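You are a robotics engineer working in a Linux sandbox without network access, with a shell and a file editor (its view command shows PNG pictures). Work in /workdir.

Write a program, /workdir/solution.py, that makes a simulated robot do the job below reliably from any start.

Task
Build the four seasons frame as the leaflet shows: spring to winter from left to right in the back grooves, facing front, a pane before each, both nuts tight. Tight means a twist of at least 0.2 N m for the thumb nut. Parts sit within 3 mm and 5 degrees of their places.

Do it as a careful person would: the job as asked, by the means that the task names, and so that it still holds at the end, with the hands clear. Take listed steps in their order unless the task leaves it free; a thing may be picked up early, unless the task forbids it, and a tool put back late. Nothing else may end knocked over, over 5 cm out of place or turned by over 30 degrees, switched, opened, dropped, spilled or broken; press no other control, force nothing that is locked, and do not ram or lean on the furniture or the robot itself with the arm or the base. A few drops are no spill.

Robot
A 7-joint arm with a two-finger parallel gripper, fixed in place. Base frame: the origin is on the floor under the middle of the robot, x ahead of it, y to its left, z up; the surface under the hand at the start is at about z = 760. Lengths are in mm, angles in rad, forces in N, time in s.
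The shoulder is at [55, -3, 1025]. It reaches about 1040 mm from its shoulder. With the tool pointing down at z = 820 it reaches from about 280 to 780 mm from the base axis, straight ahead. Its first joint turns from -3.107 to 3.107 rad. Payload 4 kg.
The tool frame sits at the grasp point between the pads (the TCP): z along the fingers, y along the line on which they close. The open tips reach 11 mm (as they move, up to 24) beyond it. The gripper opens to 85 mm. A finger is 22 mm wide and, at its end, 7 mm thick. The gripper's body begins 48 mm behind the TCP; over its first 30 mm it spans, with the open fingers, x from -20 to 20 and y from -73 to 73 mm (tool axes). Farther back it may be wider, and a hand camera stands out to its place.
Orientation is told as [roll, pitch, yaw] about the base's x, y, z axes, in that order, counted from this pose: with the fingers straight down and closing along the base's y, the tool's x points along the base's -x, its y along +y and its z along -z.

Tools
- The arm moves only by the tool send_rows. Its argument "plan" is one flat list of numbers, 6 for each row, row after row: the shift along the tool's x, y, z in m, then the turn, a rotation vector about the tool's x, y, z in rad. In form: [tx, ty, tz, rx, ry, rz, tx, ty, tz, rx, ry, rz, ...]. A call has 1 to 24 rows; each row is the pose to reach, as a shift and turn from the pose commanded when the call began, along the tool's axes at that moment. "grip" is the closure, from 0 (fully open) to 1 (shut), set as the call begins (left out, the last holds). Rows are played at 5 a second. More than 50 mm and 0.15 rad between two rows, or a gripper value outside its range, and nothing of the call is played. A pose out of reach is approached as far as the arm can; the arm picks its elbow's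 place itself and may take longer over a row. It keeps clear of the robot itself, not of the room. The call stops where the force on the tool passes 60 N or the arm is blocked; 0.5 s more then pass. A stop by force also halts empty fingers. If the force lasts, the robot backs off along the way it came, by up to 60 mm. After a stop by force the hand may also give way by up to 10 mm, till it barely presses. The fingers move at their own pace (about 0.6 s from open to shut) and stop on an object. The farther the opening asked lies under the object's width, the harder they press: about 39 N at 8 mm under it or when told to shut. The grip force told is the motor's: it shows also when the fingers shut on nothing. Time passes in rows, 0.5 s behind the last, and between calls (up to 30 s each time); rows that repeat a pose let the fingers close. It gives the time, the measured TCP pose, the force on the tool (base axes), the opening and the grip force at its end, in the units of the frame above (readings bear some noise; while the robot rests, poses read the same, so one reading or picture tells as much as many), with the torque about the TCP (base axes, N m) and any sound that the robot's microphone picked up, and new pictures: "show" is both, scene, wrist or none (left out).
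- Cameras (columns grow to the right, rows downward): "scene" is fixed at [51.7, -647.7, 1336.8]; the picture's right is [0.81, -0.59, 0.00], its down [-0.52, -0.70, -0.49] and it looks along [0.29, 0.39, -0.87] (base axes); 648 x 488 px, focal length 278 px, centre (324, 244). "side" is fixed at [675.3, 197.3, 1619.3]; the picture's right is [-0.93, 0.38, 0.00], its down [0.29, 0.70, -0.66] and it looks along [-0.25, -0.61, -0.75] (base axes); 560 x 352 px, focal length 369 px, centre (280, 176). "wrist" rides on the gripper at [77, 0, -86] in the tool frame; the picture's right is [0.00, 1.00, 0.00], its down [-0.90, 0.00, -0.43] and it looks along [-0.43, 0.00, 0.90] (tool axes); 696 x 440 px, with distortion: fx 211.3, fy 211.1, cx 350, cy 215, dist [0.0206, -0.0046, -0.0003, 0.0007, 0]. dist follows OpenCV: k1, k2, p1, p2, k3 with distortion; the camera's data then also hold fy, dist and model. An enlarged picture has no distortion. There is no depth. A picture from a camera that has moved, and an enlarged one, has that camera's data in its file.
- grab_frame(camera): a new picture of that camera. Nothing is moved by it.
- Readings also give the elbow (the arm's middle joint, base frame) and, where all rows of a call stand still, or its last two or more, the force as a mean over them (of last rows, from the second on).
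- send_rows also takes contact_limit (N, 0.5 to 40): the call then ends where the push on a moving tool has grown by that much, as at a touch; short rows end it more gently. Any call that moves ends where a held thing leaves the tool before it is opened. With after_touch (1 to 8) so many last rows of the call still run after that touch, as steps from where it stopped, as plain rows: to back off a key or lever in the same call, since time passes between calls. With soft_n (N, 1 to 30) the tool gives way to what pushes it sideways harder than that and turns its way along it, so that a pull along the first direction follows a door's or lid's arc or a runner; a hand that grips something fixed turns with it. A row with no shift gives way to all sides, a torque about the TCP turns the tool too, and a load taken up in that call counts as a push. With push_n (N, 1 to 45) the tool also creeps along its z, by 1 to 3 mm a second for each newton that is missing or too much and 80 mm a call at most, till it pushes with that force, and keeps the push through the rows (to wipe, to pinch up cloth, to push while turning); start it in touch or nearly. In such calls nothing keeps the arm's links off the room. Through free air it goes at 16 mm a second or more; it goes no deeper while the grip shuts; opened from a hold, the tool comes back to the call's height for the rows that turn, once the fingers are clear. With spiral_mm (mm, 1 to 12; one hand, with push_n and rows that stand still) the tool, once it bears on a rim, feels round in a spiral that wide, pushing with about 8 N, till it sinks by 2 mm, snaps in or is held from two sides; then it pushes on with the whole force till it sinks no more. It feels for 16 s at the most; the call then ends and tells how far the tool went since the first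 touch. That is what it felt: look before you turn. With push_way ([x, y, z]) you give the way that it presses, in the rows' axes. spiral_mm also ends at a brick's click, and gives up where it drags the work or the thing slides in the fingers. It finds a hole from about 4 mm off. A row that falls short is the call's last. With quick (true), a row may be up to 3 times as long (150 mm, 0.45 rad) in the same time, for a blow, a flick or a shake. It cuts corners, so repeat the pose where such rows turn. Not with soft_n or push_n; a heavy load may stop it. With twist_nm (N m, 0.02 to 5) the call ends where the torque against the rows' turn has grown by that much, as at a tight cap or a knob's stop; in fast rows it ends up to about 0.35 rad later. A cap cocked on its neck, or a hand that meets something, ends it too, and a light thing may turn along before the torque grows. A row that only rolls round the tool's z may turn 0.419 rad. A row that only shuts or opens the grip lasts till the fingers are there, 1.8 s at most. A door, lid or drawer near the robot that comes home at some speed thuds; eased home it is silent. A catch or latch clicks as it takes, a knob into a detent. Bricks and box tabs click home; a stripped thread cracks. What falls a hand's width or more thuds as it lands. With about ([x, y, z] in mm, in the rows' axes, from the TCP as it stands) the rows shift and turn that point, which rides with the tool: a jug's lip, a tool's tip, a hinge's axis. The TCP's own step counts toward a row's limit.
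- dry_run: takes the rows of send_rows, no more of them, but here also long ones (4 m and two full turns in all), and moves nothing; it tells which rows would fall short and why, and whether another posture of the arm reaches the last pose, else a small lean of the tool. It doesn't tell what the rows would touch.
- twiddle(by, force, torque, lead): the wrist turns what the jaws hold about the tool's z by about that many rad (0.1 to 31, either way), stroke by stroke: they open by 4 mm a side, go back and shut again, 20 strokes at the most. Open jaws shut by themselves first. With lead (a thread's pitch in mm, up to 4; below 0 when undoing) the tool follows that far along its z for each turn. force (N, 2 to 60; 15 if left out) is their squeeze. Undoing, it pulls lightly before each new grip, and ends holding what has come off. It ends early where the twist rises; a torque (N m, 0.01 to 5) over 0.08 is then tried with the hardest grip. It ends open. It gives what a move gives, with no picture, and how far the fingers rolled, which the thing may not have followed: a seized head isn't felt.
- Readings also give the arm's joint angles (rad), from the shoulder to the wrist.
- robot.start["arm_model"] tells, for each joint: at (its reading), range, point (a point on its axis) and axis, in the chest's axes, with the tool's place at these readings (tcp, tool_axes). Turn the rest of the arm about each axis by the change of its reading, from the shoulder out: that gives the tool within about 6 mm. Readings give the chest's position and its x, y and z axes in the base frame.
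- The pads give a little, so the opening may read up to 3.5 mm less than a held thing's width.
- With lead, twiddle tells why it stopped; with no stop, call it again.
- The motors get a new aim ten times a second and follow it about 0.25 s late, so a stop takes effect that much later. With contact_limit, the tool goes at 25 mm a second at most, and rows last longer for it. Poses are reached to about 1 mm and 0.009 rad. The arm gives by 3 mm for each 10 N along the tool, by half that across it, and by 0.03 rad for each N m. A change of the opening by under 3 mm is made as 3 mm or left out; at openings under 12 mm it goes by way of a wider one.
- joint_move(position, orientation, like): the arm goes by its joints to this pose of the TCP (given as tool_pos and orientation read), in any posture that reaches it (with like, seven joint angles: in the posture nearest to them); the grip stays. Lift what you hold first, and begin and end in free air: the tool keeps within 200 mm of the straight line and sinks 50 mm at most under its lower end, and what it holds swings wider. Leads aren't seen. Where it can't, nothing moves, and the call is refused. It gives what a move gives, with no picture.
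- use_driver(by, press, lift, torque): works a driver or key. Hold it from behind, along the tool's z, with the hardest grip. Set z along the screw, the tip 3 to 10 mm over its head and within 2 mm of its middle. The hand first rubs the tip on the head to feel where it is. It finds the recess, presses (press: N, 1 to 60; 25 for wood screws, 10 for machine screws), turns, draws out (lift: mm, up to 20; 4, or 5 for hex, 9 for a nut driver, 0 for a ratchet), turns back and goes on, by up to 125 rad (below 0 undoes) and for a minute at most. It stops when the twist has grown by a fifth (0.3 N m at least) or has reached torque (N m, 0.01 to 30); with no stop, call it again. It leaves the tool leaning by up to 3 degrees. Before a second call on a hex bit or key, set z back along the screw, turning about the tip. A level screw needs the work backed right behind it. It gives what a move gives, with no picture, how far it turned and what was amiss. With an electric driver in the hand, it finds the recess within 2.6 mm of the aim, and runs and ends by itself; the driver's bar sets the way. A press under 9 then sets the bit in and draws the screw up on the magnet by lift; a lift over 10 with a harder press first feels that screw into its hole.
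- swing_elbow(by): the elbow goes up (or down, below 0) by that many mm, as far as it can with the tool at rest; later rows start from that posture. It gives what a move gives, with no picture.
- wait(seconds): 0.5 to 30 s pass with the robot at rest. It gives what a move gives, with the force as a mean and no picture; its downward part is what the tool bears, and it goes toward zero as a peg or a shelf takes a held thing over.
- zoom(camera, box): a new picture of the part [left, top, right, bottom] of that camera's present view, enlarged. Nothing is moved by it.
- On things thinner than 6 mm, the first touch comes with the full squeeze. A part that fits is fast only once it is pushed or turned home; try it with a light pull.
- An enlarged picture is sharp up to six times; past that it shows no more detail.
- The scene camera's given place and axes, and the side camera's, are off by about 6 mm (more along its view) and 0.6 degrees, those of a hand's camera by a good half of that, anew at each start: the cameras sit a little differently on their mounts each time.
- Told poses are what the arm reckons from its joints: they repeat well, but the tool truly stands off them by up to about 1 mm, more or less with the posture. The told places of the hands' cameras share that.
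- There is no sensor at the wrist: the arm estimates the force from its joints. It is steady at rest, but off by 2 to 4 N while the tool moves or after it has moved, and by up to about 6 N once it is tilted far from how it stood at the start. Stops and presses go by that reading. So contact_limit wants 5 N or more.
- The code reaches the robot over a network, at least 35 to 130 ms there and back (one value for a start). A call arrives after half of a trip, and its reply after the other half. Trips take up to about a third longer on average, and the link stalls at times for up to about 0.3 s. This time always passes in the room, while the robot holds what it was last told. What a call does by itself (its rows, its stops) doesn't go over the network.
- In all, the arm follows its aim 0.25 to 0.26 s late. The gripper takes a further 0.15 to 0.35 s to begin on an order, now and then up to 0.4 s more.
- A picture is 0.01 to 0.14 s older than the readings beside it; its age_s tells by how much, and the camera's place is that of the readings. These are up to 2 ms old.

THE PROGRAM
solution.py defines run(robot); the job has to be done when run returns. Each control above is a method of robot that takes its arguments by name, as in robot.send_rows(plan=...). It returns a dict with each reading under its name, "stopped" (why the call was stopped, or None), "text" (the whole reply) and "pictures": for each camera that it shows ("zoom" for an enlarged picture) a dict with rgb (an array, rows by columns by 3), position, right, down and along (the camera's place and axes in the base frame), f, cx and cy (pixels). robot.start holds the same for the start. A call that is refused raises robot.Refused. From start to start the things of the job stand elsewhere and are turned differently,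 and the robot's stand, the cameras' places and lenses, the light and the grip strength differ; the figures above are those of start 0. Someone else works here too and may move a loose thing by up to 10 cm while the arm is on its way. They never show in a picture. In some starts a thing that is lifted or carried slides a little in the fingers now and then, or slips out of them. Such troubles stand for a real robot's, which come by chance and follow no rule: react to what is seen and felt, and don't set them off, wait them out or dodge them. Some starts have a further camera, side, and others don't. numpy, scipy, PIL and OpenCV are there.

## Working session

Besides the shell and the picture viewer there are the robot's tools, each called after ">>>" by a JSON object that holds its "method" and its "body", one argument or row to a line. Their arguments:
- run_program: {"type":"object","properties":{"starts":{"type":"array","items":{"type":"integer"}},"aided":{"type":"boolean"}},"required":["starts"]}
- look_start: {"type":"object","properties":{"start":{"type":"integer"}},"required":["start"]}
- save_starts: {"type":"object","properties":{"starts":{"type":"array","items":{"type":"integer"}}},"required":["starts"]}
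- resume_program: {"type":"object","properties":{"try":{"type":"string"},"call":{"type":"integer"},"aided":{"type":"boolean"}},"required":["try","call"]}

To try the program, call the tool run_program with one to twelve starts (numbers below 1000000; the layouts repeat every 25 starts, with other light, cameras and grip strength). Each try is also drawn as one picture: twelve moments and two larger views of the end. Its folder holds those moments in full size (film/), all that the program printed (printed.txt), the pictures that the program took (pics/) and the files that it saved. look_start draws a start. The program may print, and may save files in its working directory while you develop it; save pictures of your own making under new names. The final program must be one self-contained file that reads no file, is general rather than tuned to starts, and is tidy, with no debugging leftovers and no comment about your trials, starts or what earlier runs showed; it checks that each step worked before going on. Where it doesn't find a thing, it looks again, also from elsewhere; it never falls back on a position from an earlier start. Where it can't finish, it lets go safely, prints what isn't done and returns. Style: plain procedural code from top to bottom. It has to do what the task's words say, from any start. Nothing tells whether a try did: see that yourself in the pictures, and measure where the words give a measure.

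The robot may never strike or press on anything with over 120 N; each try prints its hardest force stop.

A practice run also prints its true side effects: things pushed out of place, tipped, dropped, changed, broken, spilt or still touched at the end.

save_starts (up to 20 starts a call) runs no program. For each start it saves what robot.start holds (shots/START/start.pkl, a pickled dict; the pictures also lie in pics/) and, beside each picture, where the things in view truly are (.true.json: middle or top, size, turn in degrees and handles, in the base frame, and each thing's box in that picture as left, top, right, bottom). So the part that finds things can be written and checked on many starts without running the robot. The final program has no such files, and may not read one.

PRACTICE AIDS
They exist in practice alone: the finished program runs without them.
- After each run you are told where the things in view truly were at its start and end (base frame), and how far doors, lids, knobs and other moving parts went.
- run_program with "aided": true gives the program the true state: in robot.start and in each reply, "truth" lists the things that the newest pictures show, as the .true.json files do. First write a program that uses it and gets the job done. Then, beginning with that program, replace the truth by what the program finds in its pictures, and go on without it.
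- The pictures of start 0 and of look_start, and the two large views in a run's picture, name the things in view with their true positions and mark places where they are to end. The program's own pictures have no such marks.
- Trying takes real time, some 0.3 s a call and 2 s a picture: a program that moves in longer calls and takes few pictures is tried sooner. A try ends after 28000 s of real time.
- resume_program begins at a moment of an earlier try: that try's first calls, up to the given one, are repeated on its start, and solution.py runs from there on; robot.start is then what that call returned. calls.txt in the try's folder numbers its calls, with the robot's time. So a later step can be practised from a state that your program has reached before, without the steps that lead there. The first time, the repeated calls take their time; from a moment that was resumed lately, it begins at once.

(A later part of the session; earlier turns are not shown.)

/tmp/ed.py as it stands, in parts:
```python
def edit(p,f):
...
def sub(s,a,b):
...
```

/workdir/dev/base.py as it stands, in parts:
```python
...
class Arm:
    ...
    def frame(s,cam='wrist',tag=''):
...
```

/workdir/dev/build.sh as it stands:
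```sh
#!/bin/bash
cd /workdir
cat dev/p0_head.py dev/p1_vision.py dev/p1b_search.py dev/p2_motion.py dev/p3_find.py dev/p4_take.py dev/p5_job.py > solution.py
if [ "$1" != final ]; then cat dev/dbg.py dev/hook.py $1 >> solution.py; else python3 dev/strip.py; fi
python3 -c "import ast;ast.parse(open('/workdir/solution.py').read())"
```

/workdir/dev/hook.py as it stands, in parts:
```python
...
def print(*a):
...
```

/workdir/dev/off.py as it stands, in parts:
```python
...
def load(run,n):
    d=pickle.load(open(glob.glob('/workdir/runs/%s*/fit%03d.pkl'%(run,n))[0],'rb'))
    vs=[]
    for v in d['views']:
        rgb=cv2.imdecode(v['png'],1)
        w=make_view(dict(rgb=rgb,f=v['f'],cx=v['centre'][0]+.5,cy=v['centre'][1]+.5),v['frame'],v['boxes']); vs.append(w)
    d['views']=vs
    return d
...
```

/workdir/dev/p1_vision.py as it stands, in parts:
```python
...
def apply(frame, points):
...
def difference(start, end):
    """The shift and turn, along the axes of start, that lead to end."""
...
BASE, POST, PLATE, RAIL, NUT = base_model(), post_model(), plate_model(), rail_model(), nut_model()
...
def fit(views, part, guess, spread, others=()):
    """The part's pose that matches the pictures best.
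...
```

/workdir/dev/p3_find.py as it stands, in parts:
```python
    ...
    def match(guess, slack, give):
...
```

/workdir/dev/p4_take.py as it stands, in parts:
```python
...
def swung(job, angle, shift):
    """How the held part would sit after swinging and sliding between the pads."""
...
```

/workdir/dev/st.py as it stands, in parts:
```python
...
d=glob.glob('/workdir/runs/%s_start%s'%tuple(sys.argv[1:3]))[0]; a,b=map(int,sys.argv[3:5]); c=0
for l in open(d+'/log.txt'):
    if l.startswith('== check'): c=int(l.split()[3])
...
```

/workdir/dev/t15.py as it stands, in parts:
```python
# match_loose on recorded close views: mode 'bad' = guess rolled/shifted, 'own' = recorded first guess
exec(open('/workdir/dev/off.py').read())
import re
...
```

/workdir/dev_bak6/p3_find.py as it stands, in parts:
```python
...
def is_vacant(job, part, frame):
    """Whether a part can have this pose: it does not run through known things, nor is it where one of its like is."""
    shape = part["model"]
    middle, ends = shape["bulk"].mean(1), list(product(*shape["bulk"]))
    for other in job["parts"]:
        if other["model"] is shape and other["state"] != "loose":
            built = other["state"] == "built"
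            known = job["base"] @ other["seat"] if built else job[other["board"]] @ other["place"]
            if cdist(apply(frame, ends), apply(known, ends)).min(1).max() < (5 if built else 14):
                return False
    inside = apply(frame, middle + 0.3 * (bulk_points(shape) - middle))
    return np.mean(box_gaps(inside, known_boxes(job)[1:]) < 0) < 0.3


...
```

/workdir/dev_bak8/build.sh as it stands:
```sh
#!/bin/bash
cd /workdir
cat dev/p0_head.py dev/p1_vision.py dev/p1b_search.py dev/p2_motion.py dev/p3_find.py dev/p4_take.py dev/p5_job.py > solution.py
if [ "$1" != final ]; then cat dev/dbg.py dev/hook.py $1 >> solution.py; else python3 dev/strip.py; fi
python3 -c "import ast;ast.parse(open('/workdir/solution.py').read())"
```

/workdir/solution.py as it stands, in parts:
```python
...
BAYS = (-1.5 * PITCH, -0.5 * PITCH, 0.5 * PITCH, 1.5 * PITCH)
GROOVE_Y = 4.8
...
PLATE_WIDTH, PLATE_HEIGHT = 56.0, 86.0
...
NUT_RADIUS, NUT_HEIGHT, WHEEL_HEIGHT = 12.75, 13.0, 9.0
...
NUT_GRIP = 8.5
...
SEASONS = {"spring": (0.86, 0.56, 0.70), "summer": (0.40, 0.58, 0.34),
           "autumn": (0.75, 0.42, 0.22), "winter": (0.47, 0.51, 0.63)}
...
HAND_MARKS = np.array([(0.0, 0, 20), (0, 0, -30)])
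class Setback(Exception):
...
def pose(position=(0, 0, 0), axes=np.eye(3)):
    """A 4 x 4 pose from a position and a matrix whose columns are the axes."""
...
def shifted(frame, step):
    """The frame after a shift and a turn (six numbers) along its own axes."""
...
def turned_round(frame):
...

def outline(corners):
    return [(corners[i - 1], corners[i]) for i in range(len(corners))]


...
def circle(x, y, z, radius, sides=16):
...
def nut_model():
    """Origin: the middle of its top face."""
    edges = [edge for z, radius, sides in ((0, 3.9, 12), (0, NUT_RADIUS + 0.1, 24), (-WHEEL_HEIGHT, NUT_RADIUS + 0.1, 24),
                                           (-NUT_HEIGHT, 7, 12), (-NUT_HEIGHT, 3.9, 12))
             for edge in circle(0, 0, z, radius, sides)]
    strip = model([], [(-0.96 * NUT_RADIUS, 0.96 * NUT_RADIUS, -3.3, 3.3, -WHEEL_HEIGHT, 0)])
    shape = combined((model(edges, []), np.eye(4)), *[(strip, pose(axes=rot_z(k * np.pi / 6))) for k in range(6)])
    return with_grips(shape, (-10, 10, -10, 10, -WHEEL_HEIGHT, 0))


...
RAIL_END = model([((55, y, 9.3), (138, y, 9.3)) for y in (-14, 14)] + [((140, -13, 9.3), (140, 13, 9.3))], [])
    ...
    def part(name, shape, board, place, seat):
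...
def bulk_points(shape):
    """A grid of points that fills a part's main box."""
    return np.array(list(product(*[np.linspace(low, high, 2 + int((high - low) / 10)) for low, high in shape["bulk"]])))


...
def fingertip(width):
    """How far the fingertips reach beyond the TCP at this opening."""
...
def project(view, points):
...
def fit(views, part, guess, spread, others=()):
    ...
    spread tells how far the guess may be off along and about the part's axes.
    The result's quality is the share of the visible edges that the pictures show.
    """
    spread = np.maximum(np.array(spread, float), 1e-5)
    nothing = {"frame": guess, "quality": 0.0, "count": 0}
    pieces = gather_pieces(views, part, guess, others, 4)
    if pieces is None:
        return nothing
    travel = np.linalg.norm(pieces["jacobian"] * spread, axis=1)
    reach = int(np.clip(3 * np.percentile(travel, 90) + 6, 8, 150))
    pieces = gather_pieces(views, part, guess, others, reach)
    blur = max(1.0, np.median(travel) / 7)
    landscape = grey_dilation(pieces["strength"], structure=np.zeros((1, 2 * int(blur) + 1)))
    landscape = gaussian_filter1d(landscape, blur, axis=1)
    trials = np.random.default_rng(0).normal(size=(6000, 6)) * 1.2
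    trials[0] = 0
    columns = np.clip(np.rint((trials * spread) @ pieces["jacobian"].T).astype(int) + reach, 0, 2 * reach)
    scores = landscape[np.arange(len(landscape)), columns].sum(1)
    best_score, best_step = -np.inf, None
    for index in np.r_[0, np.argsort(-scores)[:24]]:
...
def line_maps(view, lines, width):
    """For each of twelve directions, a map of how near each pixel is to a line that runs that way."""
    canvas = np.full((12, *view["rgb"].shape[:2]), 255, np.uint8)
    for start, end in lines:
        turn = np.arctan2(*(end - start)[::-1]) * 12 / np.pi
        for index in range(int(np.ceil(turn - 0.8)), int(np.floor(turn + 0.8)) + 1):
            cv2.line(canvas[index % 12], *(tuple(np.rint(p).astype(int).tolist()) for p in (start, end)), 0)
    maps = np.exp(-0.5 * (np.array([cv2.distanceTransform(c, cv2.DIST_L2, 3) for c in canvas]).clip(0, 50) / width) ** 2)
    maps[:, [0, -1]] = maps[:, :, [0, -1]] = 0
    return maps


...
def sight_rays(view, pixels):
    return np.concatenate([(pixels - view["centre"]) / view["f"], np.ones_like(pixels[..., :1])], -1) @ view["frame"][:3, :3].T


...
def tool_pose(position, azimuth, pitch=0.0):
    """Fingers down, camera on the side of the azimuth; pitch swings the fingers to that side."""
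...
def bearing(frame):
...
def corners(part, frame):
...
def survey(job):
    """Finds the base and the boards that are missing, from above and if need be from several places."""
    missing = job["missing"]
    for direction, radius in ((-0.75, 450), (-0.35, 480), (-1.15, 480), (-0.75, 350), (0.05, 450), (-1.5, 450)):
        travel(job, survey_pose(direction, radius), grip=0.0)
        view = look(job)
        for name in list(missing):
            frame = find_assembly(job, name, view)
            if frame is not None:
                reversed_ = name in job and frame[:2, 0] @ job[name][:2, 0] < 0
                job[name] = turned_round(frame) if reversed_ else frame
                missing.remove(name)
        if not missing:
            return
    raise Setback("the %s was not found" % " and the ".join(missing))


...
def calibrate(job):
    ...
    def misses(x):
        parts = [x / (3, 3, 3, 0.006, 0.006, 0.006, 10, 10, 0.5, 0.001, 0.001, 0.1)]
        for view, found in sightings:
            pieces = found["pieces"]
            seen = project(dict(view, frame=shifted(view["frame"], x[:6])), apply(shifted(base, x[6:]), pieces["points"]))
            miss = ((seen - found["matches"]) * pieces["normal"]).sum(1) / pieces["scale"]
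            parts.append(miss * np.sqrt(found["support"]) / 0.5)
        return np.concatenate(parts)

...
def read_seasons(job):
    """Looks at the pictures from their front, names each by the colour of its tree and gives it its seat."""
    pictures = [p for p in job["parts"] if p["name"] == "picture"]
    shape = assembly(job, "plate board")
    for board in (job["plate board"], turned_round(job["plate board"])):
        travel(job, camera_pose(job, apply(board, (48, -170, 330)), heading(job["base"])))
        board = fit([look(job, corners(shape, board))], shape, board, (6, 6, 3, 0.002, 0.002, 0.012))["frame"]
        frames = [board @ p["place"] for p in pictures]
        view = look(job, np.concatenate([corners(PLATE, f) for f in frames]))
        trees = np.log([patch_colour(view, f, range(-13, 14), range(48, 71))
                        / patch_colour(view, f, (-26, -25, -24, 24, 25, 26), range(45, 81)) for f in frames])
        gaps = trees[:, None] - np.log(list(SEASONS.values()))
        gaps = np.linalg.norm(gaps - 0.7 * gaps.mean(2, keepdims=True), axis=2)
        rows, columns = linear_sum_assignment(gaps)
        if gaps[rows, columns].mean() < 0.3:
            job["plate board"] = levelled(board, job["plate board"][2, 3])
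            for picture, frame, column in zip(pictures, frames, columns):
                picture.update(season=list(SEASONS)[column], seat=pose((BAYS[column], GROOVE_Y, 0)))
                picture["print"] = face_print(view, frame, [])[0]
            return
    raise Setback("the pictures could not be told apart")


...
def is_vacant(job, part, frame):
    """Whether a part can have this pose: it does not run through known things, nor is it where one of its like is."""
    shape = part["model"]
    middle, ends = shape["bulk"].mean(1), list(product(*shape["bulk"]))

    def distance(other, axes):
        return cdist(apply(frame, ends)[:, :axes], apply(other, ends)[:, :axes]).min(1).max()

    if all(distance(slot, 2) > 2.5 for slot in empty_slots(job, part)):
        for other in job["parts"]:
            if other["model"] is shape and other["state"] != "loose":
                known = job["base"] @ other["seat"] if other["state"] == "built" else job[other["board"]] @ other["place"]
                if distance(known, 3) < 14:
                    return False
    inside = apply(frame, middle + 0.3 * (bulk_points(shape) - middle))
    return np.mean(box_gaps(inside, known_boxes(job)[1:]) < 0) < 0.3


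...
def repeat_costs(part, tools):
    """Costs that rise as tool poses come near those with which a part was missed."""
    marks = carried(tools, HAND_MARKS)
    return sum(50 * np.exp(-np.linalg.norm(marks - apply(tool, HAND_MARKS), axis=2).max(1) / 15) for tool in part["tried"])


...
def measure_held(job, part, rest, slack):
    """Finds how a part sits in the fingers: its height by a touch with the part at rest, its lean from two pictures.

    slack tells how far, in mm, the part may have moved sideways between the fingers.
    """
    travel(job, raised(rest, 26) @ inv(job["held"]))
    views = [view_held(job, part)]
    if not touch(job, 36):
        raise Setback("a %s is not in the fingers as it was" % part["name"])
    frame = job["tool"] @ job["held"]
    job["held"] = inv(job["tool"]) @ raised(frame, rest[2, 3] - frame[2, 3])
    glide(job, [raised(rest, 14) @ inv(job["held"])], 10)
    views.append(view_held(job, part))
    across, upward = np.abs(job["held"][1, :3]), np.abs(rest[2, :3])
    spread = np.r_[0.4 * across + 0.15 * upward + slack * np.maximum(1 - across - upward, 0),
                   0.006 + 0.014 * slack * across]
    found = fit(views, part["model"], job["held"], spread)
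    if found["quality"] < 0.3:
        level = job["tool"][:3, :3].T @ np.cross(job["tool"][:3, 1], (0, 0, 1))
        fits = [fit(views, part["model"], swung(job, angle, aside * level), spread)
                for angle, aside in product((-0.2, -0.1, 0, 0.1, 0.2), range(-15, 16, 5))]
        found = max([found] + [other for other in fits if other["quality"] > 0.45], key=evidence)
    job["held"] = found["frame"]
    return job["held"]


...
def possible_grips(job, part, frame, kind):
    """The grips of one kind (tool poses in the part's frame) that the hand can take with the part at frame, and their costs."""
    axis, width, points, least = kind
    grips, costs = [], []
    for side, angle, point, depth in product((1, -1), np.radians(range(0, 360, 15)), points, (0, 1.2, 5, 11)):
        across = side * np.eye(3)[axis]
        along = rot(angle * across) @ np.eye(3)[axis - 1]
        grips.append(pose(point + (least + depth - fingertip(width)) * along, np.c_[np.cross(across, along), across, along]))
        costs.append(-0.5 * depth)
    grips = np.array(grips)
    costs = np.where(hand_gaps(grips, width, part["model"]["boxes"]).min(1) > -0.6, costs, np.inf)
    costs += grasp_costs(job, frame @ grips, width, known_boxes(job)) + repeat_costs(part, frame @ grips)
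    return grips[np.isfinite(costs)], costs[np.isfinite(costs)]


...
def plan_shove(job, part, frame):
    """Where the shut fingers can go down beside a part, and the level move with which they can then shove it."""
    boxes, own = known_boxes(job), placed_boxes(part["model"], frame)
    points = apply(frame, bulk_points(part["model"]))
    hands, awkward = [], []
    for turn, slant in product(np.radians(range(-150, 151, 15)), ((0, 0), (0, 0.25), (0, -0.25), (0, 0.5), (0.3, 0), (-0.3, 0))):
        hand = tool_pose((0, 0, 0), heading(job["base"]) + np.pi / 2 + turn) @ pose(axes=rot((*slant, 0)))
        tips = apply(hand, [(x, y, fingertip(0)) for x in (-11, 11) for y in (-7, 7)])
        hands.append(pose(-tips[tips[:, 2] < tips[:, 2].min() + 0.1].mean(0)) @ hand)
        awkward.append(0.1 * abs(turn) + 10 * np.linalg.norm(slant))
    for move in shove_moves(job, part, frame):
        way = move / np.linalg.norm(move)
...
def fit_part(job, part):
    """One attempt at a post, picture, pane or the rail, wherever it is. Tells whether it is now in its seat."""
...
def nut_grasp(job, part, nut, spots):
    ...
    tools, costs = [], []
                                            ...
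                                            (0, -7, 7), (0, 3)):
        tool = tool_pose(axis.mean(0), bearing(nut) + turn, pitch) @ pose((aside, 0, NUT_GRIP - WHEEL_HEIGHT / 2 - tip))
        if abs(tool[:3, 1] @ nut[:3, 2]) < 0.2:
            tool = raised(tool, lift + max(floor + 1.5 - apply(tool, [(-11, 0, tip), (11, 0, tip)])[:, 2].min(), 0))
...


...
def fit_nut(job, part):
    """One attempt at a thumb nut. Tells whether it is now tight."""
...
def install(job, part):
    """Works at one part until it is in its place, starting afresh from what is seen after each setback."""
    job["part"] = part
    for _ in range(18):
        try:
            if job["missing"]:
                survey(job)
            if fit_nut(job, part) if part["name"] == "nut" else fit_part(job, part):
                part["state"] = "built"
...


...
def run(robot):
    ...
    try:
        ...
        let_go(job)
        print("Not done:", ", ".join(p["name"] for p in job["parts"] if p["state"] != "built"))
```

```bash
cd /workdir && cat dev/off.py | head -30; cat > dev/t20.py <<'EOF'
import sys, re, glob
exec(open('/workdir/dev/off.py').read())
for d in sorted(glob.glob('/workdir/runs/031_*')):
    L = open(d + '/log.txt').read().splitlines()
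    for i, l in enumerate(L):
        m = re.match(r'\s*fit(\d+) measure_held q=([\d.]+)', l)
        if not m: continue
        n = int(m.group(1))
        raw = pickle.load(open(d + '/fit%03d.pkl' % n, 'rb'))
        if len(raw['part']['edges']) != 12 or abs(raw['guess'][1, 0]) < .9: continue
        t = next((x for x in L[i:i + 40] if '# truth' in x), '')
        print(d[-3:], n, m.group(2), t[10:].replace('array', ''), l[l.index(' d '):])
EOF
python3 dev/t20.py > /tmp/t20.txt; wc -l /tmp/t20.txt; sort -k3 -n /tmp/t20.txt | head -30
```

```text
import sys,pickle,glob,time
sys.path.insert(0,'/workdir/dev')
src=''.join(open('/workdir/dev/'+f).read() for f in ('p0_head.py','p1_vision.py','p1b_search.py','p2_motion.py','p3_find.py','p4_take.py','p5_job.py','dbg.py'))
exec(src)
from mont import mont
np.set_printoptions(suppress=True,linewidth=200)
def debug(*a): print('  #',*a)
def load(run,n):
    d=pickle.load(open(glob.glob('/workdir/runs/%s*/fit%03d.pkl'%(run,n))[0],'rb'))
    vs=[]
    for v in d['views']:
        rgb=cv2.imdecode(v['png'],1)
        w=make_view(dict(rgb=rgb,f=v['f'],cx=v['centre'][0]+.5,cy=v['centre'][1]+.5),v['frame'],v['boxes']); vs.append(w)
    d['views']=vs
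    return d
def load_pic(path):
    import json
    j=json.load(open(path[:-4]+'.json')); j['rgb']=cv2.imread(path)[...,::-1].copy()
    return make_view(j,picture_frame(j))
def job_at(run,call):
    job=pickle.load(open(glob.glob('/workdir/runs/%s/state_%d.pkl'%(run,call))[0],'rb'))
    for p in job['parts']:
        p['model']={'post':POST,'picture':PLATE,'pane':PLATE,'rail':RAIL,'nut':NUT}[p['name']]
    return job
def trace(*a): pass
103 /tmp/t20.txt
327 268 0.38 ('clear pane', ([-1. , -7.9, -0.8]), 39.0, 1)  d [ 0.4  3.1 -0.3 -4.8  0.4  0.3]
331 363 0.39 ('autumn picture', ([ 0.5,  1.3, -0.5]), -63.0, 90)  d [-0.   0.  -1.1  2.1 -0.3 -0.2]
327 272 0.40 ('clear pane', ([ -0.7, -11.1,  -0.3]), 39.0, 2)  d [-0.  -0.8 -0.  -0.4 -0.  -0.3]
327 274 0.42 ('clear pane', ([-0.8, -9.6, -0.4]), 39.0, 3)  d [ 0.1 -0.9  0.  -0.3  0.1 -0.4]
321 517 0.43 ('clear pane', ([0.9, 3.5, 0.8]), 44.0, 179)  d [-0.3 -2.3  0.1 -2.3  0.1  0.1]
328 329 0.43 ('spring picture', ([-0.1, -0.6, -0.3]), -135.0, 0)  d [-0.1 -1.3 -0.1 -0.3 -0.1  0.1]
330 239 0.43 ('clear pane', ([ 0.5, -0.5, -0.4]), -63.0, 90)  d [-0.1  0.3 -0.1 -1.3 -0.1 -0. ]
321 511 0.44 ('clear pane', ([0.5, 0.8, 0.7]), 117.0, 90)  d [ 0.1 -0.1 -0.7  1.7  0.1 -0.1]
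321 554 0.45 ('clear pane', ([0.7, 0.4, 0.1]), -136.0, 1)  d [-0.2  0.9  0.1  0.1 -0.   0.1]
328 114 0.45 ('summer picture', ([0.7, 0.6, 0.3]), -62.0, 90)  d [-0.1 -0.2  0.1  0.8 -0.1 -0. ]
328 274 0.45 ('spring picture', ([0.3, 0.8, 1.4]), 117.0, 90)  d [ 0.3 -0.2  0.   1.6 -0.4  0. ]
329 454 0.45 ('clear pane', ([-0.1,  1.6,  1.1]), 45.0, 0)  d [-0.2 -0.7  0.  -0.3  0.1 -0. ]
323 127 0.46 ('autumn picture', ([0. , 0.3, 0.2]), -135.0, 0)  d [-0.1 -1.3 -0.2 -0.1 -0.2 -0. ]
330 289 0.46 ('clear pane', ([0. , 0. , 0.4]), -135.0, 0)  d [-0.1  0.3  0.1 -0.3  0.1 -0. ]
322 691 0.47 ('clear pane', ([-0.2,  0.5,  0.5]), 118.0, 90)  d [-0.1 -0.1 -0.9  0.7  0.   0.1]
327 270 0.47 ('clear pane', ([ -0.6, -11. ,  -0.6]), 39.0, 1)  d [-0.   2.1  0.   1.6 -0.   0.3]
321 470 0.48 ('clear pane', ([ 0.4,  0.2, -0.4]), -135.0, 4)  d [ 0.2 -1.4  0.2 -0.   0.2  0.1]
328 232 0.48 ('winter picture', ([ 0.5, -1.2, -0.7]), -136.0, 0)  d [-0.  -1.3 -0.2 -0.1 -0.2 -0.4]
321 466 0.49 ('clear pane', ([ 0.1, -0. ,  0.7]), -135.0, 3)  d [-0.1  0.1  0.2  0.5  0.1  0.1]
324 416 0.49 ('clear pane', ([ 0.1,  2. , -0.5]), -62.0, 90)  d [ 0.1  0.  -0.4  2.7 -0.2  0.3]
321 460 0.50 ('clear pane', ([ 0.1, -0.1,  0.3]), -135.0, 0)  d [-0.1  3.7  0.4  3.7 -0.  -0. ]
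321 462 0.50 ('clear pane', ([0.5, 0.4, 0.8]), -134.0, 4)  d [0.1 0.8 0.1 0.5 0.1 0. ]
321 464 0.50 ('clear pane', ([ 0.4, -0.2,  0.1]), -135.0, 4)  d [-0.2 -0.1  0.2  0.5  0.1  0. ]
321 515 0.50 ('clear pane', ([ 0.7,  3.1, -0.4]), 44.0, 180)  d [ 0.  -0.5  0.4  1.2 -0.5 -0. ]
322 566 0.50 ('clear pane', ([0.1, 0.9, 0.2]), -62.0, 90)  d [ 0.  -0.1 -0.3  1.5  0.3 -0. ]
326 426 0.51 ('clear pane', ([-0.3,  0.7,  0.6]), 45.0, 0)  d [ 0.2  0.7  0.  -0.   0.1 -0.2]
330 285 0.51 ('clear pane', ([-0.1, -1.5, -1.7]), -62.0, 89)  d [ 0.4  0.1  0.8 -2.5 -0.2 -0.1]
321 474 0.53 ('clear pane', ([0.3, 0.1, 0.8]), -135.0, 3)  d [ 0.1  0.9  0.1  0.9  0.1 -0. ]
323 161 0.53 ('clear pane', ([-0.9,  1. , -0.2]), -134.0, 0)  d [ 0.2 -2.2  0.  -2.5  0.2  0.2]
325 377 0.53 ('spring picture', ([ 0.3,  0.2, -0.2]), -136.0, 0)  d [-0.3 -1.4 -0.2  0.1  0.1 -0.3]
```

```bash
cd /workdir && cat > dev/t21.py <<'EOF'
import sys, re, glob
exec(open('/workdir/dev/off.py').read())
rows = sorted([l.split(None, 3) for l in open('/tmp/t20.txt')], key=lambda r: float(r[2]))
for st, n, q, rest in rows[int(sys.argv[1])::2][:24]:
    d = load('031_start' + st, int(n))
    views = d['views']
    old = fit(views, PLATE, d['guess'], d['spread'])
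    job = {'held': d['guess'], 'hold width': 56}
    t = time.process_time()
    sp = np.array(d['spread']); sp[5] = max(sp[5], .05)
    # direction of level slide: the wide axis of the spread
    level = d['guess'][:3, np.argmax(d['spread'][:3])]
    fits = [fit(views, PLATE, swung(job, a, s * level), sp) for a, s in product((-0.15, 0, 0.15), range(-12, 13, 6))]
    new = max(fits, key=evidence)
    print(st, n, 'q %.2f -> %.2f' % (old['quality'], new['quality']), 'mid shift', (apply(inv(old['frame']) @ new['frame'], (0, 0, 43)) - (0, 0, 43)).round(1), 'turn', np.degrees(difference(old['frame'], new['frame'])[3:]).round(1), 'truth', re.search(r'\[.*?\]', rest).group(0), re.search(r'\]\), (.*?)\)', rest).group(1), '%.0fs' % (time.process_time() - t), flush=True)
EOF
(OMP_NUM_THREADS=1 python3 dev/t21.py 0 > /tmp/a0.txt &  OMP_NUM_THREADS=1 python3 dev/t21.py 1 > /tmp/a1.txt; wait); cat /tmp/a0.txt /tmp/a1.txt | sort -k4 -n | tr -s ' '
```

```text
327 268 q 0.38 -> 0.76 mid shift [ -0.3 -13.8 0. ] turn [-4.1 -0.2 -5.8] truth [-1. , -7.9, -0.8] 39.0, 1 1s
331 363 q 0.39 -> 0.39 mid shift [0.1 0.1 0.2] turn [ 0.2 0.1 -0.9] truth [ 0.5, 1.3, -0.5] -63.0, 90 0s
327 272 q 0.40 -> 0.66 mid shift [ -0.2 -11.9 -0.9] turn [-4.5 -0.5 -5.8] truth [ -0.7, -11.1, -0.3] 39.0, 2 1s
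327 274 q 0.42 -> 0.77 mid shift [ 0.1 -10.9 -1.3] turn [-4.1 -0.7 -5.3] truth [-0.8, -9.6, -0.4] 39.0, 3 1s
321 517 q 0.43 -> 0.48 mid shift [0.4 2.7 0.9] turn [ 4.8 -0. -0.1] truth [0.9, 3.5, 0.8] 44.0, 179 1s
328 329 q 0.43 -> 0.43 mid shift [-0. -0. 0.] turn [-0. -0. 0.] truth [-0.1, -0.6, -0.3] -135.0, 0 1s
330 239 q 0.43 -> 0.49 mid shift [-0.2 1.2 -0.3] turn [ 3.9 -0.2 -0.9] truth [ 0.5, -0.5, -0.4] -63.0, 90 1s
321 511 q 0.44 -> 0.59 mid shift [ 0.1 -2.9 0.6] turn [-5.4 -0. -0.2] truth [0.5, 0.8, 0.7] 117.0, 90 0s
321 554 q 0.45 -> 0.45 mid shift [-0.1 0. 0.2] turn [ 0. 0. -0.] truth [0.7, 0.4, 0.1] -136.0, 1 1s
328 114 q 0.45 -> 0.45 mid shift [-0. -0. -0.] turn [-0. -0. -0.] truth [0.7, 0.6, 0.3] -62.0, 90 1s
328 274 q 0.45 -> 0.50 mid shift [-0.1 -0.8 1.8] turn [-3.8 0.4 0.7] truth [0.3, 0.8, 1.4] 117.0, 90 0s
329 454 q 0.45 -> 0.46 mid shift [0. 0.3 0.1] turn [ 0.6 -0. 0.1] truth [-0.1, 1.6, 1.1] 45.0, 0 1s
323 127 q 0.46 -> 0.50 mid shift [-0.7 0.1 0.1] turn [ 0. -0.2 0. ] truth [0. , 0.3, 0.2] -135.0, 0 1s
330 289 q 0.46 -> 0.50 mid shift [-0.1 9. -0.8] turn [-12.2 -0.1 0.2] truth [0. , 0. , 0.4] -135.0, 0 1s
322 691 q 0.47 -> 0.60 mid shift [-0.1 -2.3 0.7] turn [-4.9 0.1 -0.2] truth [-0.2, 0.5, 0.5] 118.0, 90 1s
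327 270 q 0.47 -> 0.72 mid shift [ -0.2 -13.4 -0.4] turn [-5.2 -0.5 -6. ] truth [ -0.6, -11. , -0.6] 39.0, 1 1s
321 470 q 0.48 -> 0.52 mid shift [-0.4 -1.7 1. ] turn [-1.2 -0.5 -0.6] truth [ 0.4, 0.2, -0.4] -135.0, 4 1s
328 232 q 0.48 -> 0.50 mid shift [ 0.2 -12.4 0.1] turn [-12.4 0.1 -0.1] truth [ 0.5, -1.2, -0.7] -136.0, 0 1s
321 466 q 0.49 -> 0.52 mid shift [ 0.1 -1.3 0.8] turn [-0.9 0.3 0.3] truth [ 0.1, -0. , 0.7] -135.0, 3 1s
324 416 q 0.49 -> 0.57 mid shift [-0.1 1.2 0. ] turn [-2. 0.2 1.4] truth [ 0.1, 2. , -0.5] -62.0, 90 1s
321 460 q 0.50 -> 0.58 mid shift [-0.5 -1.5 0.8] turn [-1.1 -0.2 -0.3] truth [ 0.1, -0.1, 0.3] -135.0, 0 1s
321 462 q 0.50 -> 0.54 mid shift [ 0.2 -1.4 0.8] turn [-1. 0.3 0.4] truth [0.5, 0.4, 0.8] -134.0, 4 1s
321 464 q 0.50 -> 0.53 mid shift [ 0.1 -1.3 0.8] turn [-0.9 0.2 0.3] truth [ 0.4, -0.2, 0.1] -135.0, 4 1s
321 515 q 0.50 -> 0.55 mid shift [-0.1 0.4 0.6] turn [1.3 0.2 0.2] truth [ 0.7, 3.1, -0.4] 44.0, 180 1s
322 566 q 0.50 -> 0.51 mid shift [0. 0.4 1.1] turn [-2.9 -0.1 0.1] truth [0.1, 0.9, 0.2] -62.0, 90 0s
326 426 q 0.51 -> 0.58 mid shift [-0.2 7.8 -0.3] turn [-10.3 -0.1 0.1] truth [-0.3, 0.7, 0.6] 45.0, 0 1s
330 285 q 0.51 -> 0.53 mid shift [-0. 1.4 -2.1] turn [6.5 0.1 0.6] truth [-0.1, -1.5, -1.7] -62.0, 89 0s
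321 474 q 0.53 -> 0.56 mid shift [ 0.2 -1.4 0.9] turn [-1. 0.1 0.2] truth [0.3, 0.1, 0.8] -135.0, 3 1s
323 161 q 0.53 -> 0.55 mid shift [-1.5 1.4 -0.1] turn [ 2. -0.6 0.2] truth [-0.9, 1. , -0.2] -134.0, 0 1s
325 377 q 0.53 -> 0.58 mid shift [ 0.2 -10.7 -0. ] turn [-14.1 -0.1 -0. ] truth [ 0.3, 0.2, -0.2] -136.0, 0 1s
326 117 q 0.53 -> 0.69 mid shift [-0.2 0.9 13.3] turn [ 3.5 0.3 -0.4] truth [ 0. , -1.3, 0.8] 118.0, 90 1s
322 303 q 0.54 -> 0.54 mid shift [-0. -0. 0.] turn [-0. 0. 0.1] truth [-0.4, 0.4, -0.9] 118.0, 90 1s
325 459 q 0.54 -> 0.58 mid shift [-0.7 -1.1 -1.5] turn [4.1 0.1 0.1] truth [-0.3, 0.7, -0. ] -62.0, 90 0s
328 325 q 0.54 -> 0.77 mid shift [0. 0.7 0. ] turn [ 1.8 -0.1 -0.3] truth [ 0.3, -2.1, 0.3] 118.0, 90 1s
321 472 q 0.55 -> 0.56 mid shift [ 0.1 -0.9 0.5] turn [-0.6 0.1 0.1] truth [ 0.3, -0.4, 0.4] -135.0, 4 1s
323 123 q 0.55 -> 0.58 mid shift [-0.3 0.1 -0. ] turn [-0.1 0.1 -3.1] truth [-0. , -0.8, 0.1] 118.0, 90 1s
328 192 q 0.55 -> 0.56 mid shift [ 0.4 -0.2 -0.1] turn [ 0.7 -0.1 -3.3] truth [-0.2, 0.8, 0.5] -62.0, 90 1s
328 228 q 0.55 -> 0.75 mid shift [-0.1 0.7 0. ] turn [ 1.8 0.1 -0.2] truth [-0.3, -1.3, 0.3] 117.0, 90 1s
329 612 q 0.55 -> 0.56 mid shift [0.2 1. 0.1] turn [ 2.2 -0. 0. ] truth [ 0.8, -1. , -0.3] 118.0, 90 1s
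322 1057 q 0.56 -> 0.57 mid shift [ 0.5 1.4 -0.2] turn [-1.8 -0. -0.2] truth [ 0.1, 0. , -0.3] 117.0, 90 1s
321 369 q 0.57 -> 0.57 mid shift [-0. -0. -0.] turn [-0. 0. 0.] truth [ 0.4, -0.2, -0.1] -135.0, 0 1s
321 468 q 0.57 -> 0.58 mid shift [ 0.2 -1.4 0.8] turn [-1. 0.2 0.2] truth [ 0.6, -0.6, -0.1] -135.0, 4 1s
323 163 q 0.57 -> 0.57 mid shift [-0. -0. 0.] turn [-0. 0. -0.] truth [-0.4, 0.2, -0.9] -135.0, 2 1s
326 422 q 0.57 -> 0.68 mid shift [0.2 4.5 0.6] turn [6.9 0.2 0.8] truth [-0. , -0.8, 0.7] 118.0, 89 0s
324 420 q 0.58 -> 0.69 mid shift [ 0.3 11.2 0.6] turn [14.8 0.1 0.1] truth [0.6, 0.6, 0.1] 46.0, 179 1s
325 279 q 0.58 -> 0.58 mid shift [-0. -0. -0.] turn [0. 0. 0.1] truth [-0.1, -0.2, -0.1] -62.0, 90 1s
329 121 q 0.58 -> 0.58 mid shift [-0.1 -0.1 0.4] turn [ 0.2 -0.2 -0.3] truth [0.4, 0.2, 1.6] 117.0, 90 1s
320 158 q 0.59 -> 0.61 mid shift [ 0. -0.2 -0.2] turn [0.1 0.1 0. ] truth [ 0.5, -0.3, 0.3] -135.0, 2 1s
```

```bash
cd /workdir && cat > dev/t22.py <<'EOF'
import sys, re, glob
exec(open('/workdir/dev/off.py').read())
cnt = 0
for dd in sorted(glob.glob('/workdir/runs/031_*') + glob.glob('/workdir/runs/029_*'))[int(sys.argv[1])::2]:
    L = open(dd + '/log.txt').read().splitlines()
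    for i, l in enumerate(L):
        m = re.match(r'\s*fit(\d+) measure_held q=([\d.]+)', l)
        if not m or not 0.0 < float(m.group(2)) < .5: continue
        n = int(m.group(1)); d = load(dd.split('/')[-1], n)
        edge = len(d['part']['edges']) == 12 and abs(d['guess'][1, 0]) > .9
        views = d['views']; cnt += 1
        old = fit(views, d['part'], d['guess'], d['spread'])
        job = {'held': d['guess'], 'hold width': 56 if edge else 10}
        sp = np.array(d['spread']); sp[5] += .05 * edge
        level = d['guess'][:3, np.argmax(d['spread'][:3])]
        fits = [fit(views, d['part'], swung(job, a, s * level), sp) for a, s in product((-0.2, -.1, 0, .1, 0.2), range(-15, 16, 5))]
        new = max([old] + [f for f in fits if f['quality'] > max(.45, old['quality'] + .17)], key=evidence)
        t = next((x for x in L[i:i + 40] if '# truth' in x), '')[10:].replace('array', '')
        err = np.abs(eval(re.search(r'\[.*?\]', t).group(0))).max() if '[' in t else 0
        if new is not old or err > 2.5:
            print(dd[-12:], n, 'edge' * int(edge), 'q %.2f -> %.2f' % (old['quality'], new['quality']), 'shift', (apply(inv(old['frame']) @ new['frame'], (0, 0, 43)) - (0, 0, 43)).round(1), 'turn', np.degrees(difference(old['frame'], new['frame'])[3:]).round(1), t, flush=True)
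print(cnt, 'tested')
EOF
(OMP_NUM_THREADS=1 python3 dev/t22.py 0 > /tmp/a0.txt &  OMP_NUM_THREADS=1 python3 dev/t22.py 1 > /tmp/a1.txt; wait); cat /tmp/a0.txt /tmp/a1.txt | tr -s ' ' | head -50
```

```text
47 tested
029_start317 26 q 0.23 -> 0.23 shift [ 0. -0. 0.] turn [ 0. -0. -0.] ('frame post', ([-5.4, -0.9, 1. ]), 137.0, 11)
031_start321 517 edge q 0.43 -> 0.43 shift [-0. -0. 0.] turn [ 0. -0. 0.] ('clear pane', ([0.9, 3.5, 0.8]), 44.0, 179)
031_start323 127 edge q 0.46 -> 0.64 shift [ 0.2 -14.5 1.1] turn [-15.4 0.2 0. ] ('autumn picture', ([0. , 0.3, 0.2]), -135.0, 0)
031_start327 268 edge q 0.38 -> 0.77 shift [ -1. -13.8 -0.7] turn [-4.1 -1.1 -5.8] ('clear pane', ([-1. , -7.9, -0.8]), 39.0, 1)
031_start327 270 edge q 0.47 -> 0.72 shift [ -0.7 -13.3 -0.5] turn [-5.3 -1. -6. ] ('clear pane', ([ -0.6, -11. , -0.6]), 39.0, 1)
031_start327 272 edge q 0.40 -> 0.66 shift [ -0.3 -11.9 -0.5] turn [-4.5 -0.2 -5.7] ('clear pane', ([ -0.7, -11.1, -0.3]), 39.0, 2)
031_start327 274 edge q 0.42 -> 0.77 shift [ -0.2 -10.8 -0.6] turn [-4.1 -0.3 -5.3] ('clear pane', ([-0.8, -9.6, -0.4]), 39.0, 3)
47 tested
```

```bash
cd /workdir && cat dev/ed.py && awk 'length>120{print FILENAME": "FNR}' dev/p[0-5]*.py | tr '\n' ' ' && python3 - <<'EOF'
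exec(open('/workdir/dev/ed.py').read())
def f(s):
    s = sub(s, '''    if found["quality"] < 0.3:
        level = job["tool"][:3, :3].T @ np.cross(job["tool"][:3, 1], (0, 0, 1))
''', '''    if found["quality"] < 0.5:
        level = job["tool"][:3, :3].T @ np.cross(job["tool"][:3, 1], (0, 0, 1))
        by_its_edges = job["hold width"] > PLATE_WIDTH - 6
        spread[5] += 0.05 * by_its_edges
''')
    s = sub(s, '''        found = max([found] + [other for other in fits if other["quality"] > 0.45], key=evidence)
''', '''        convincing = 0.45 if found["quality"] < 0.3 else found["quality"] + 0.24
        found = max([found] + [other for other in fits if other["quality"] > convincing], key=evidence)
''')
    s = sub(s, '''    """The grips of one kind (tool poses in the part's frame) that the hand can take with the part at frame, and their costs."""''',
            '''    """The grips of one kind (tool poses in the part's frame) that suit the part at frame, and their costs."""''')
    s = sub(s, '''        grips.append(pose(point + (least + depth - fingertip(width)) * along, np.c_[np.cross(across, along), across, along]))
''', '''        axes = np.c_[np.cross(across, along), across, along]
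        grips.append(pose(point + (least + depth - fingertip(width)) * along, axes))
''')
    s = sub(s, '''    for turn, slant in product(np.radians(range(-150, 151, 15)), ((0, 0), (0, 0.25), (0, -0.25), (0, 0.5), (0.3, 0), (-0.3, 0))):
''', '''    slants = ((0, 0), (0, 0.25), (0, -0.25), (0, 0.5), (0.3, 0), (-0.3, 0))
    for turn, slant in product(np.radians(range(-150, 151, 15)), slants):
''')
    s = sub(s, '''    return sum(50 * np.exp(-np.linalg.norm(marks - apply(tool, HAND_MARKS), axis=2).max(1) / 15) for tool in part["tried"])
''', '''    distances = [np.linalg.norm(marks - apply(tool, HAND_MARKS), axis=2).max(1) for tool in part["tried"]]
    return sum(50 * np.exp(-distance / 15) for distance in distances)
''')
    return s
edit('p4_take', f)
def f(s):
    s = sub(s, '''def outline(corners):
    return [(corners[i - 1], corners[i]) for i in range(len(corners))]''', '''def outline(points):
    return [(points[i - 1], points[i]) for i in range(len(points))]''')
    s = sub(s, '    travel = np.linalg.norm(pieces["jacobian"] * spread, axis=1)', '    sweep = np.linalg.norm(pieces["jacobian"] * spread, axis=1)')
    s = sub(s, 'np.percentile(travel, 90)', 'np.percentile(sweep, 90)')
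    s = sub(s, 'np.median(travel)', 'np.median(sweep)')
    s = sub(s, '''    edges = [edge for z, radius, sides in ((0, 3.9, 12), (0, NUT_RADIUS + 0.1, 24), (-WHEEL_HEIGHT, NUT_RADIUS + 0.1, 24),
                                           (-NUT_HEIGHT, 7, 12), (-NUT_HEIGHT, 3.9, 12))
             for edge in circle(0, 0, z, radius, sides)]
''', '''    rings = ((0, 3.9, 12), (0, NUT_RADIUS + 0.1, 24), (-WHEEL_HEIGHT, NUT_RADIUS + 0.1, 24),
             (-NUT_HEIGHT, 7, 12), (-NUT_HEIGHT, 3.9, 12))
    edges = [edge for z, radius, sides in rings for edge in circle(0, 0, z, radius, sides)]
''')
    s = sub(s, '''    return np.array(list(product(*[np.linspace(low, high, 2 + int((high - low) / 10)) for low, high in shape["bulk"]])))
''', '''    return np.array(list(product(*[np.linspace(low, high, 2 + int((high - low) / 10)) for low, high in shape["bulk"]])))
''')
    return s
edit('p1_vision', f)
def f(s):
    s = sub(s, '''    maps = np.exp(-0.5 * (np.array([cv2.distanceTransform(c, cv2.DIST_L2, 3) for c in canvas]).clip(0, 50) / width) ** 2)
''', '''    distances = np.array([cv2.distanceTransform(layer, cv2.DIST_L2, 3) for layer in canvas]).clip(0, 50)
    maps = np.exp(-0.5 * (distances / width) ** 2)
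''')
    s = sub(s, '''    return np.concatenate([(pixels - view["centre"]) / view["f"], np.ones_like(pixels[..., :1])], -1) @ view["frame"][:3, :3].T
''', '''    rays = np.concatenate([(pixels - view["centre"]) / view["f"], np.ones_like(pixels[..., :1])], -1)
    return rays @ view["frame"][:3, :3].T
''')
    return s
edit('p1b_search', f)
def f(s):
    s = sub(s, '''            seen = project(dict(view, frame=shifted(view["frame"], x[:6])), apply(shifted(base, x[6:]), pieces["points"]))
''', '''            corrected = dict(view, frame=shifted(view["frame"], x[:6]))
            seen = project(corrected, apply(shifted(base, x[6:]), pieces["points"]))
''')
    s = sub(s, '''                known = job["base"] @ other["seat"] if other["state"] == "built" else job[other["board"]] @ other["place"]
''', '''                built = other["state"] == "built"
                known = job["base"] @ other["seat"] if built else job[other["board"]] @ other["place"]
''')
    s = sub(s, '''                picture.update(season=list(SEASONS)[column], seat=pose((BAYS[column], GROOVE_Y, 0)))
''', '''                picture["seat"] = pose((BAYS[column], GROOVE_Y, 0))
''')
    s = sub(s, '''                reversed_ = name in job and frame[:2, 0] @ job[name][:2, 0] < 0
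                job[name] = turned_round(frame) if reversed_ else frame''', '''                backward = name in job and frame[:2, 0] @ job[name][:2, 0] < 0
                job[name] = turned_round(frame) if backward else frame''')
    return s
edit('p3_find', f)
def f(s):
    s = sub(s, '''    job["part"] = part
    for _ in range(18):''', '''    job["part"] = part
    attempt = fit_nut if part["name"] == "nut" else fit_part
    for _ in range(18):''')
    s = sub(s, 'if fit_nut(job, part) if part["name"] == "nut" else fit_part(job, part):', 'if attempt(job, part):')
    s = sub(s, '''        tool = tool_pose(axis.mean(0), bearing(nut) + turn, pitch) @ pose((aside, 0, NUT_GRIP - WHEEL_HEIGHT / 2 - tip))
''', '''        tool = tool_pose(axis.mean(0), bearing(nut) + turn, pitch) @ pose((aside, 0, NUT_GRIP - WHEEL_HEIGHT / 2 - tip))
''')
    return s
edit('p5_job', f)
EOF
grep -n '"season"\|\x27season\x27' dev/*.py | head; bash dev/build.sh final | grep -v "{'y'}"; awk 'length>120{print FNR": "$0}' solution.py
```

```text
def edit(p,f):
    p='/workdir/dev/'+p+'.py'; s=open(p).read(); t=f(s); open(p,'w').write(t)
def sub(s,a,b):
    assert a in s, a[:60]
    return s.replace(a,b)
def cut(s,a,b,new):
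    i=s.index(a); j=s.index(b,i) if b else len(s); return s[:i]+new+s[j:]
dev/p1_vision.py: 165 dev/p1b_search.py: 12 dev/p1b_search.py: 42 dev/p3_find.py: 137 dev/p3_find.py: 269 dev/p3_find.py: 323 dev/p4_take.py: 47 dev/p4_take.py: 202 dev/p4_take.py: 208 dev/p4_take.py: 311 dev/p4_take.py: 361 dev/p5_job.py: 78 dev/p5_job.py: 79 dev/p5_job.py: 121 dev/p5_job.py: 288 unused top-level: []
lines 1991 longest 125 over 120: 2
1138:     """Looks for a loose part round a spot, first widely and then closely where it seems to be. Tells its pose or None."""
1746:     job["held"] = fit(views, RAIL_END, rough["frame"] if moved else job["held"], (3, 0.4, 0.5, 0.002, 0.005, 0.001))["frame"]grep: warning: stray \ before x
grep: warning: stray \ before x
```

```bash
cd /workdir && python3 - <<'EOF'
exec(open('/workdir/dev/ed.py').read())
edit('p3_find', lambda s: sub(s, '"""Looks for a loose part round a spot, first widely and then closely where it seems to be. Tells its pose or None."""',
   '"""Looks for a loose part round a spot, first widely and then closely. Tells its pose or None."""'))
def f(s):
    s = sub(s, '''    job["held"] = fit(views, RAIL_END, rough["frame"] if moved else job["held"], (3, 0.4, 0.5, 0.002, 0.005, 0.001))["frame"]
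''', '''    guess = rough["frame"] if moved else job["held"]
    job["held"] = fit(views, RAIL_END, guess, (3, 0.4, 0.5, 0.002, 0.005, 0.001))["frame"]
''')
    s = sub(s, '''        print("Not done:", ", ".join(p["name"] for p in job["parts"] if p["state"] != "built"))
''', '''        left = [part["name"] for part in job["parts"] if part["state"] != "built"]
        print("Not done:", ", ".join(left) or "tightening the first nut once more and bringing the hand clear")
''')
    return s
edit('p5_job', f)
EOF
bash dev/build.sh final | grep -v "{'y'}"; diff final_032.py solution.py | grep -c '^[<>]'
```

```text
unused top-level: []
lines 1993 longest 120 over 120: 0
63
```

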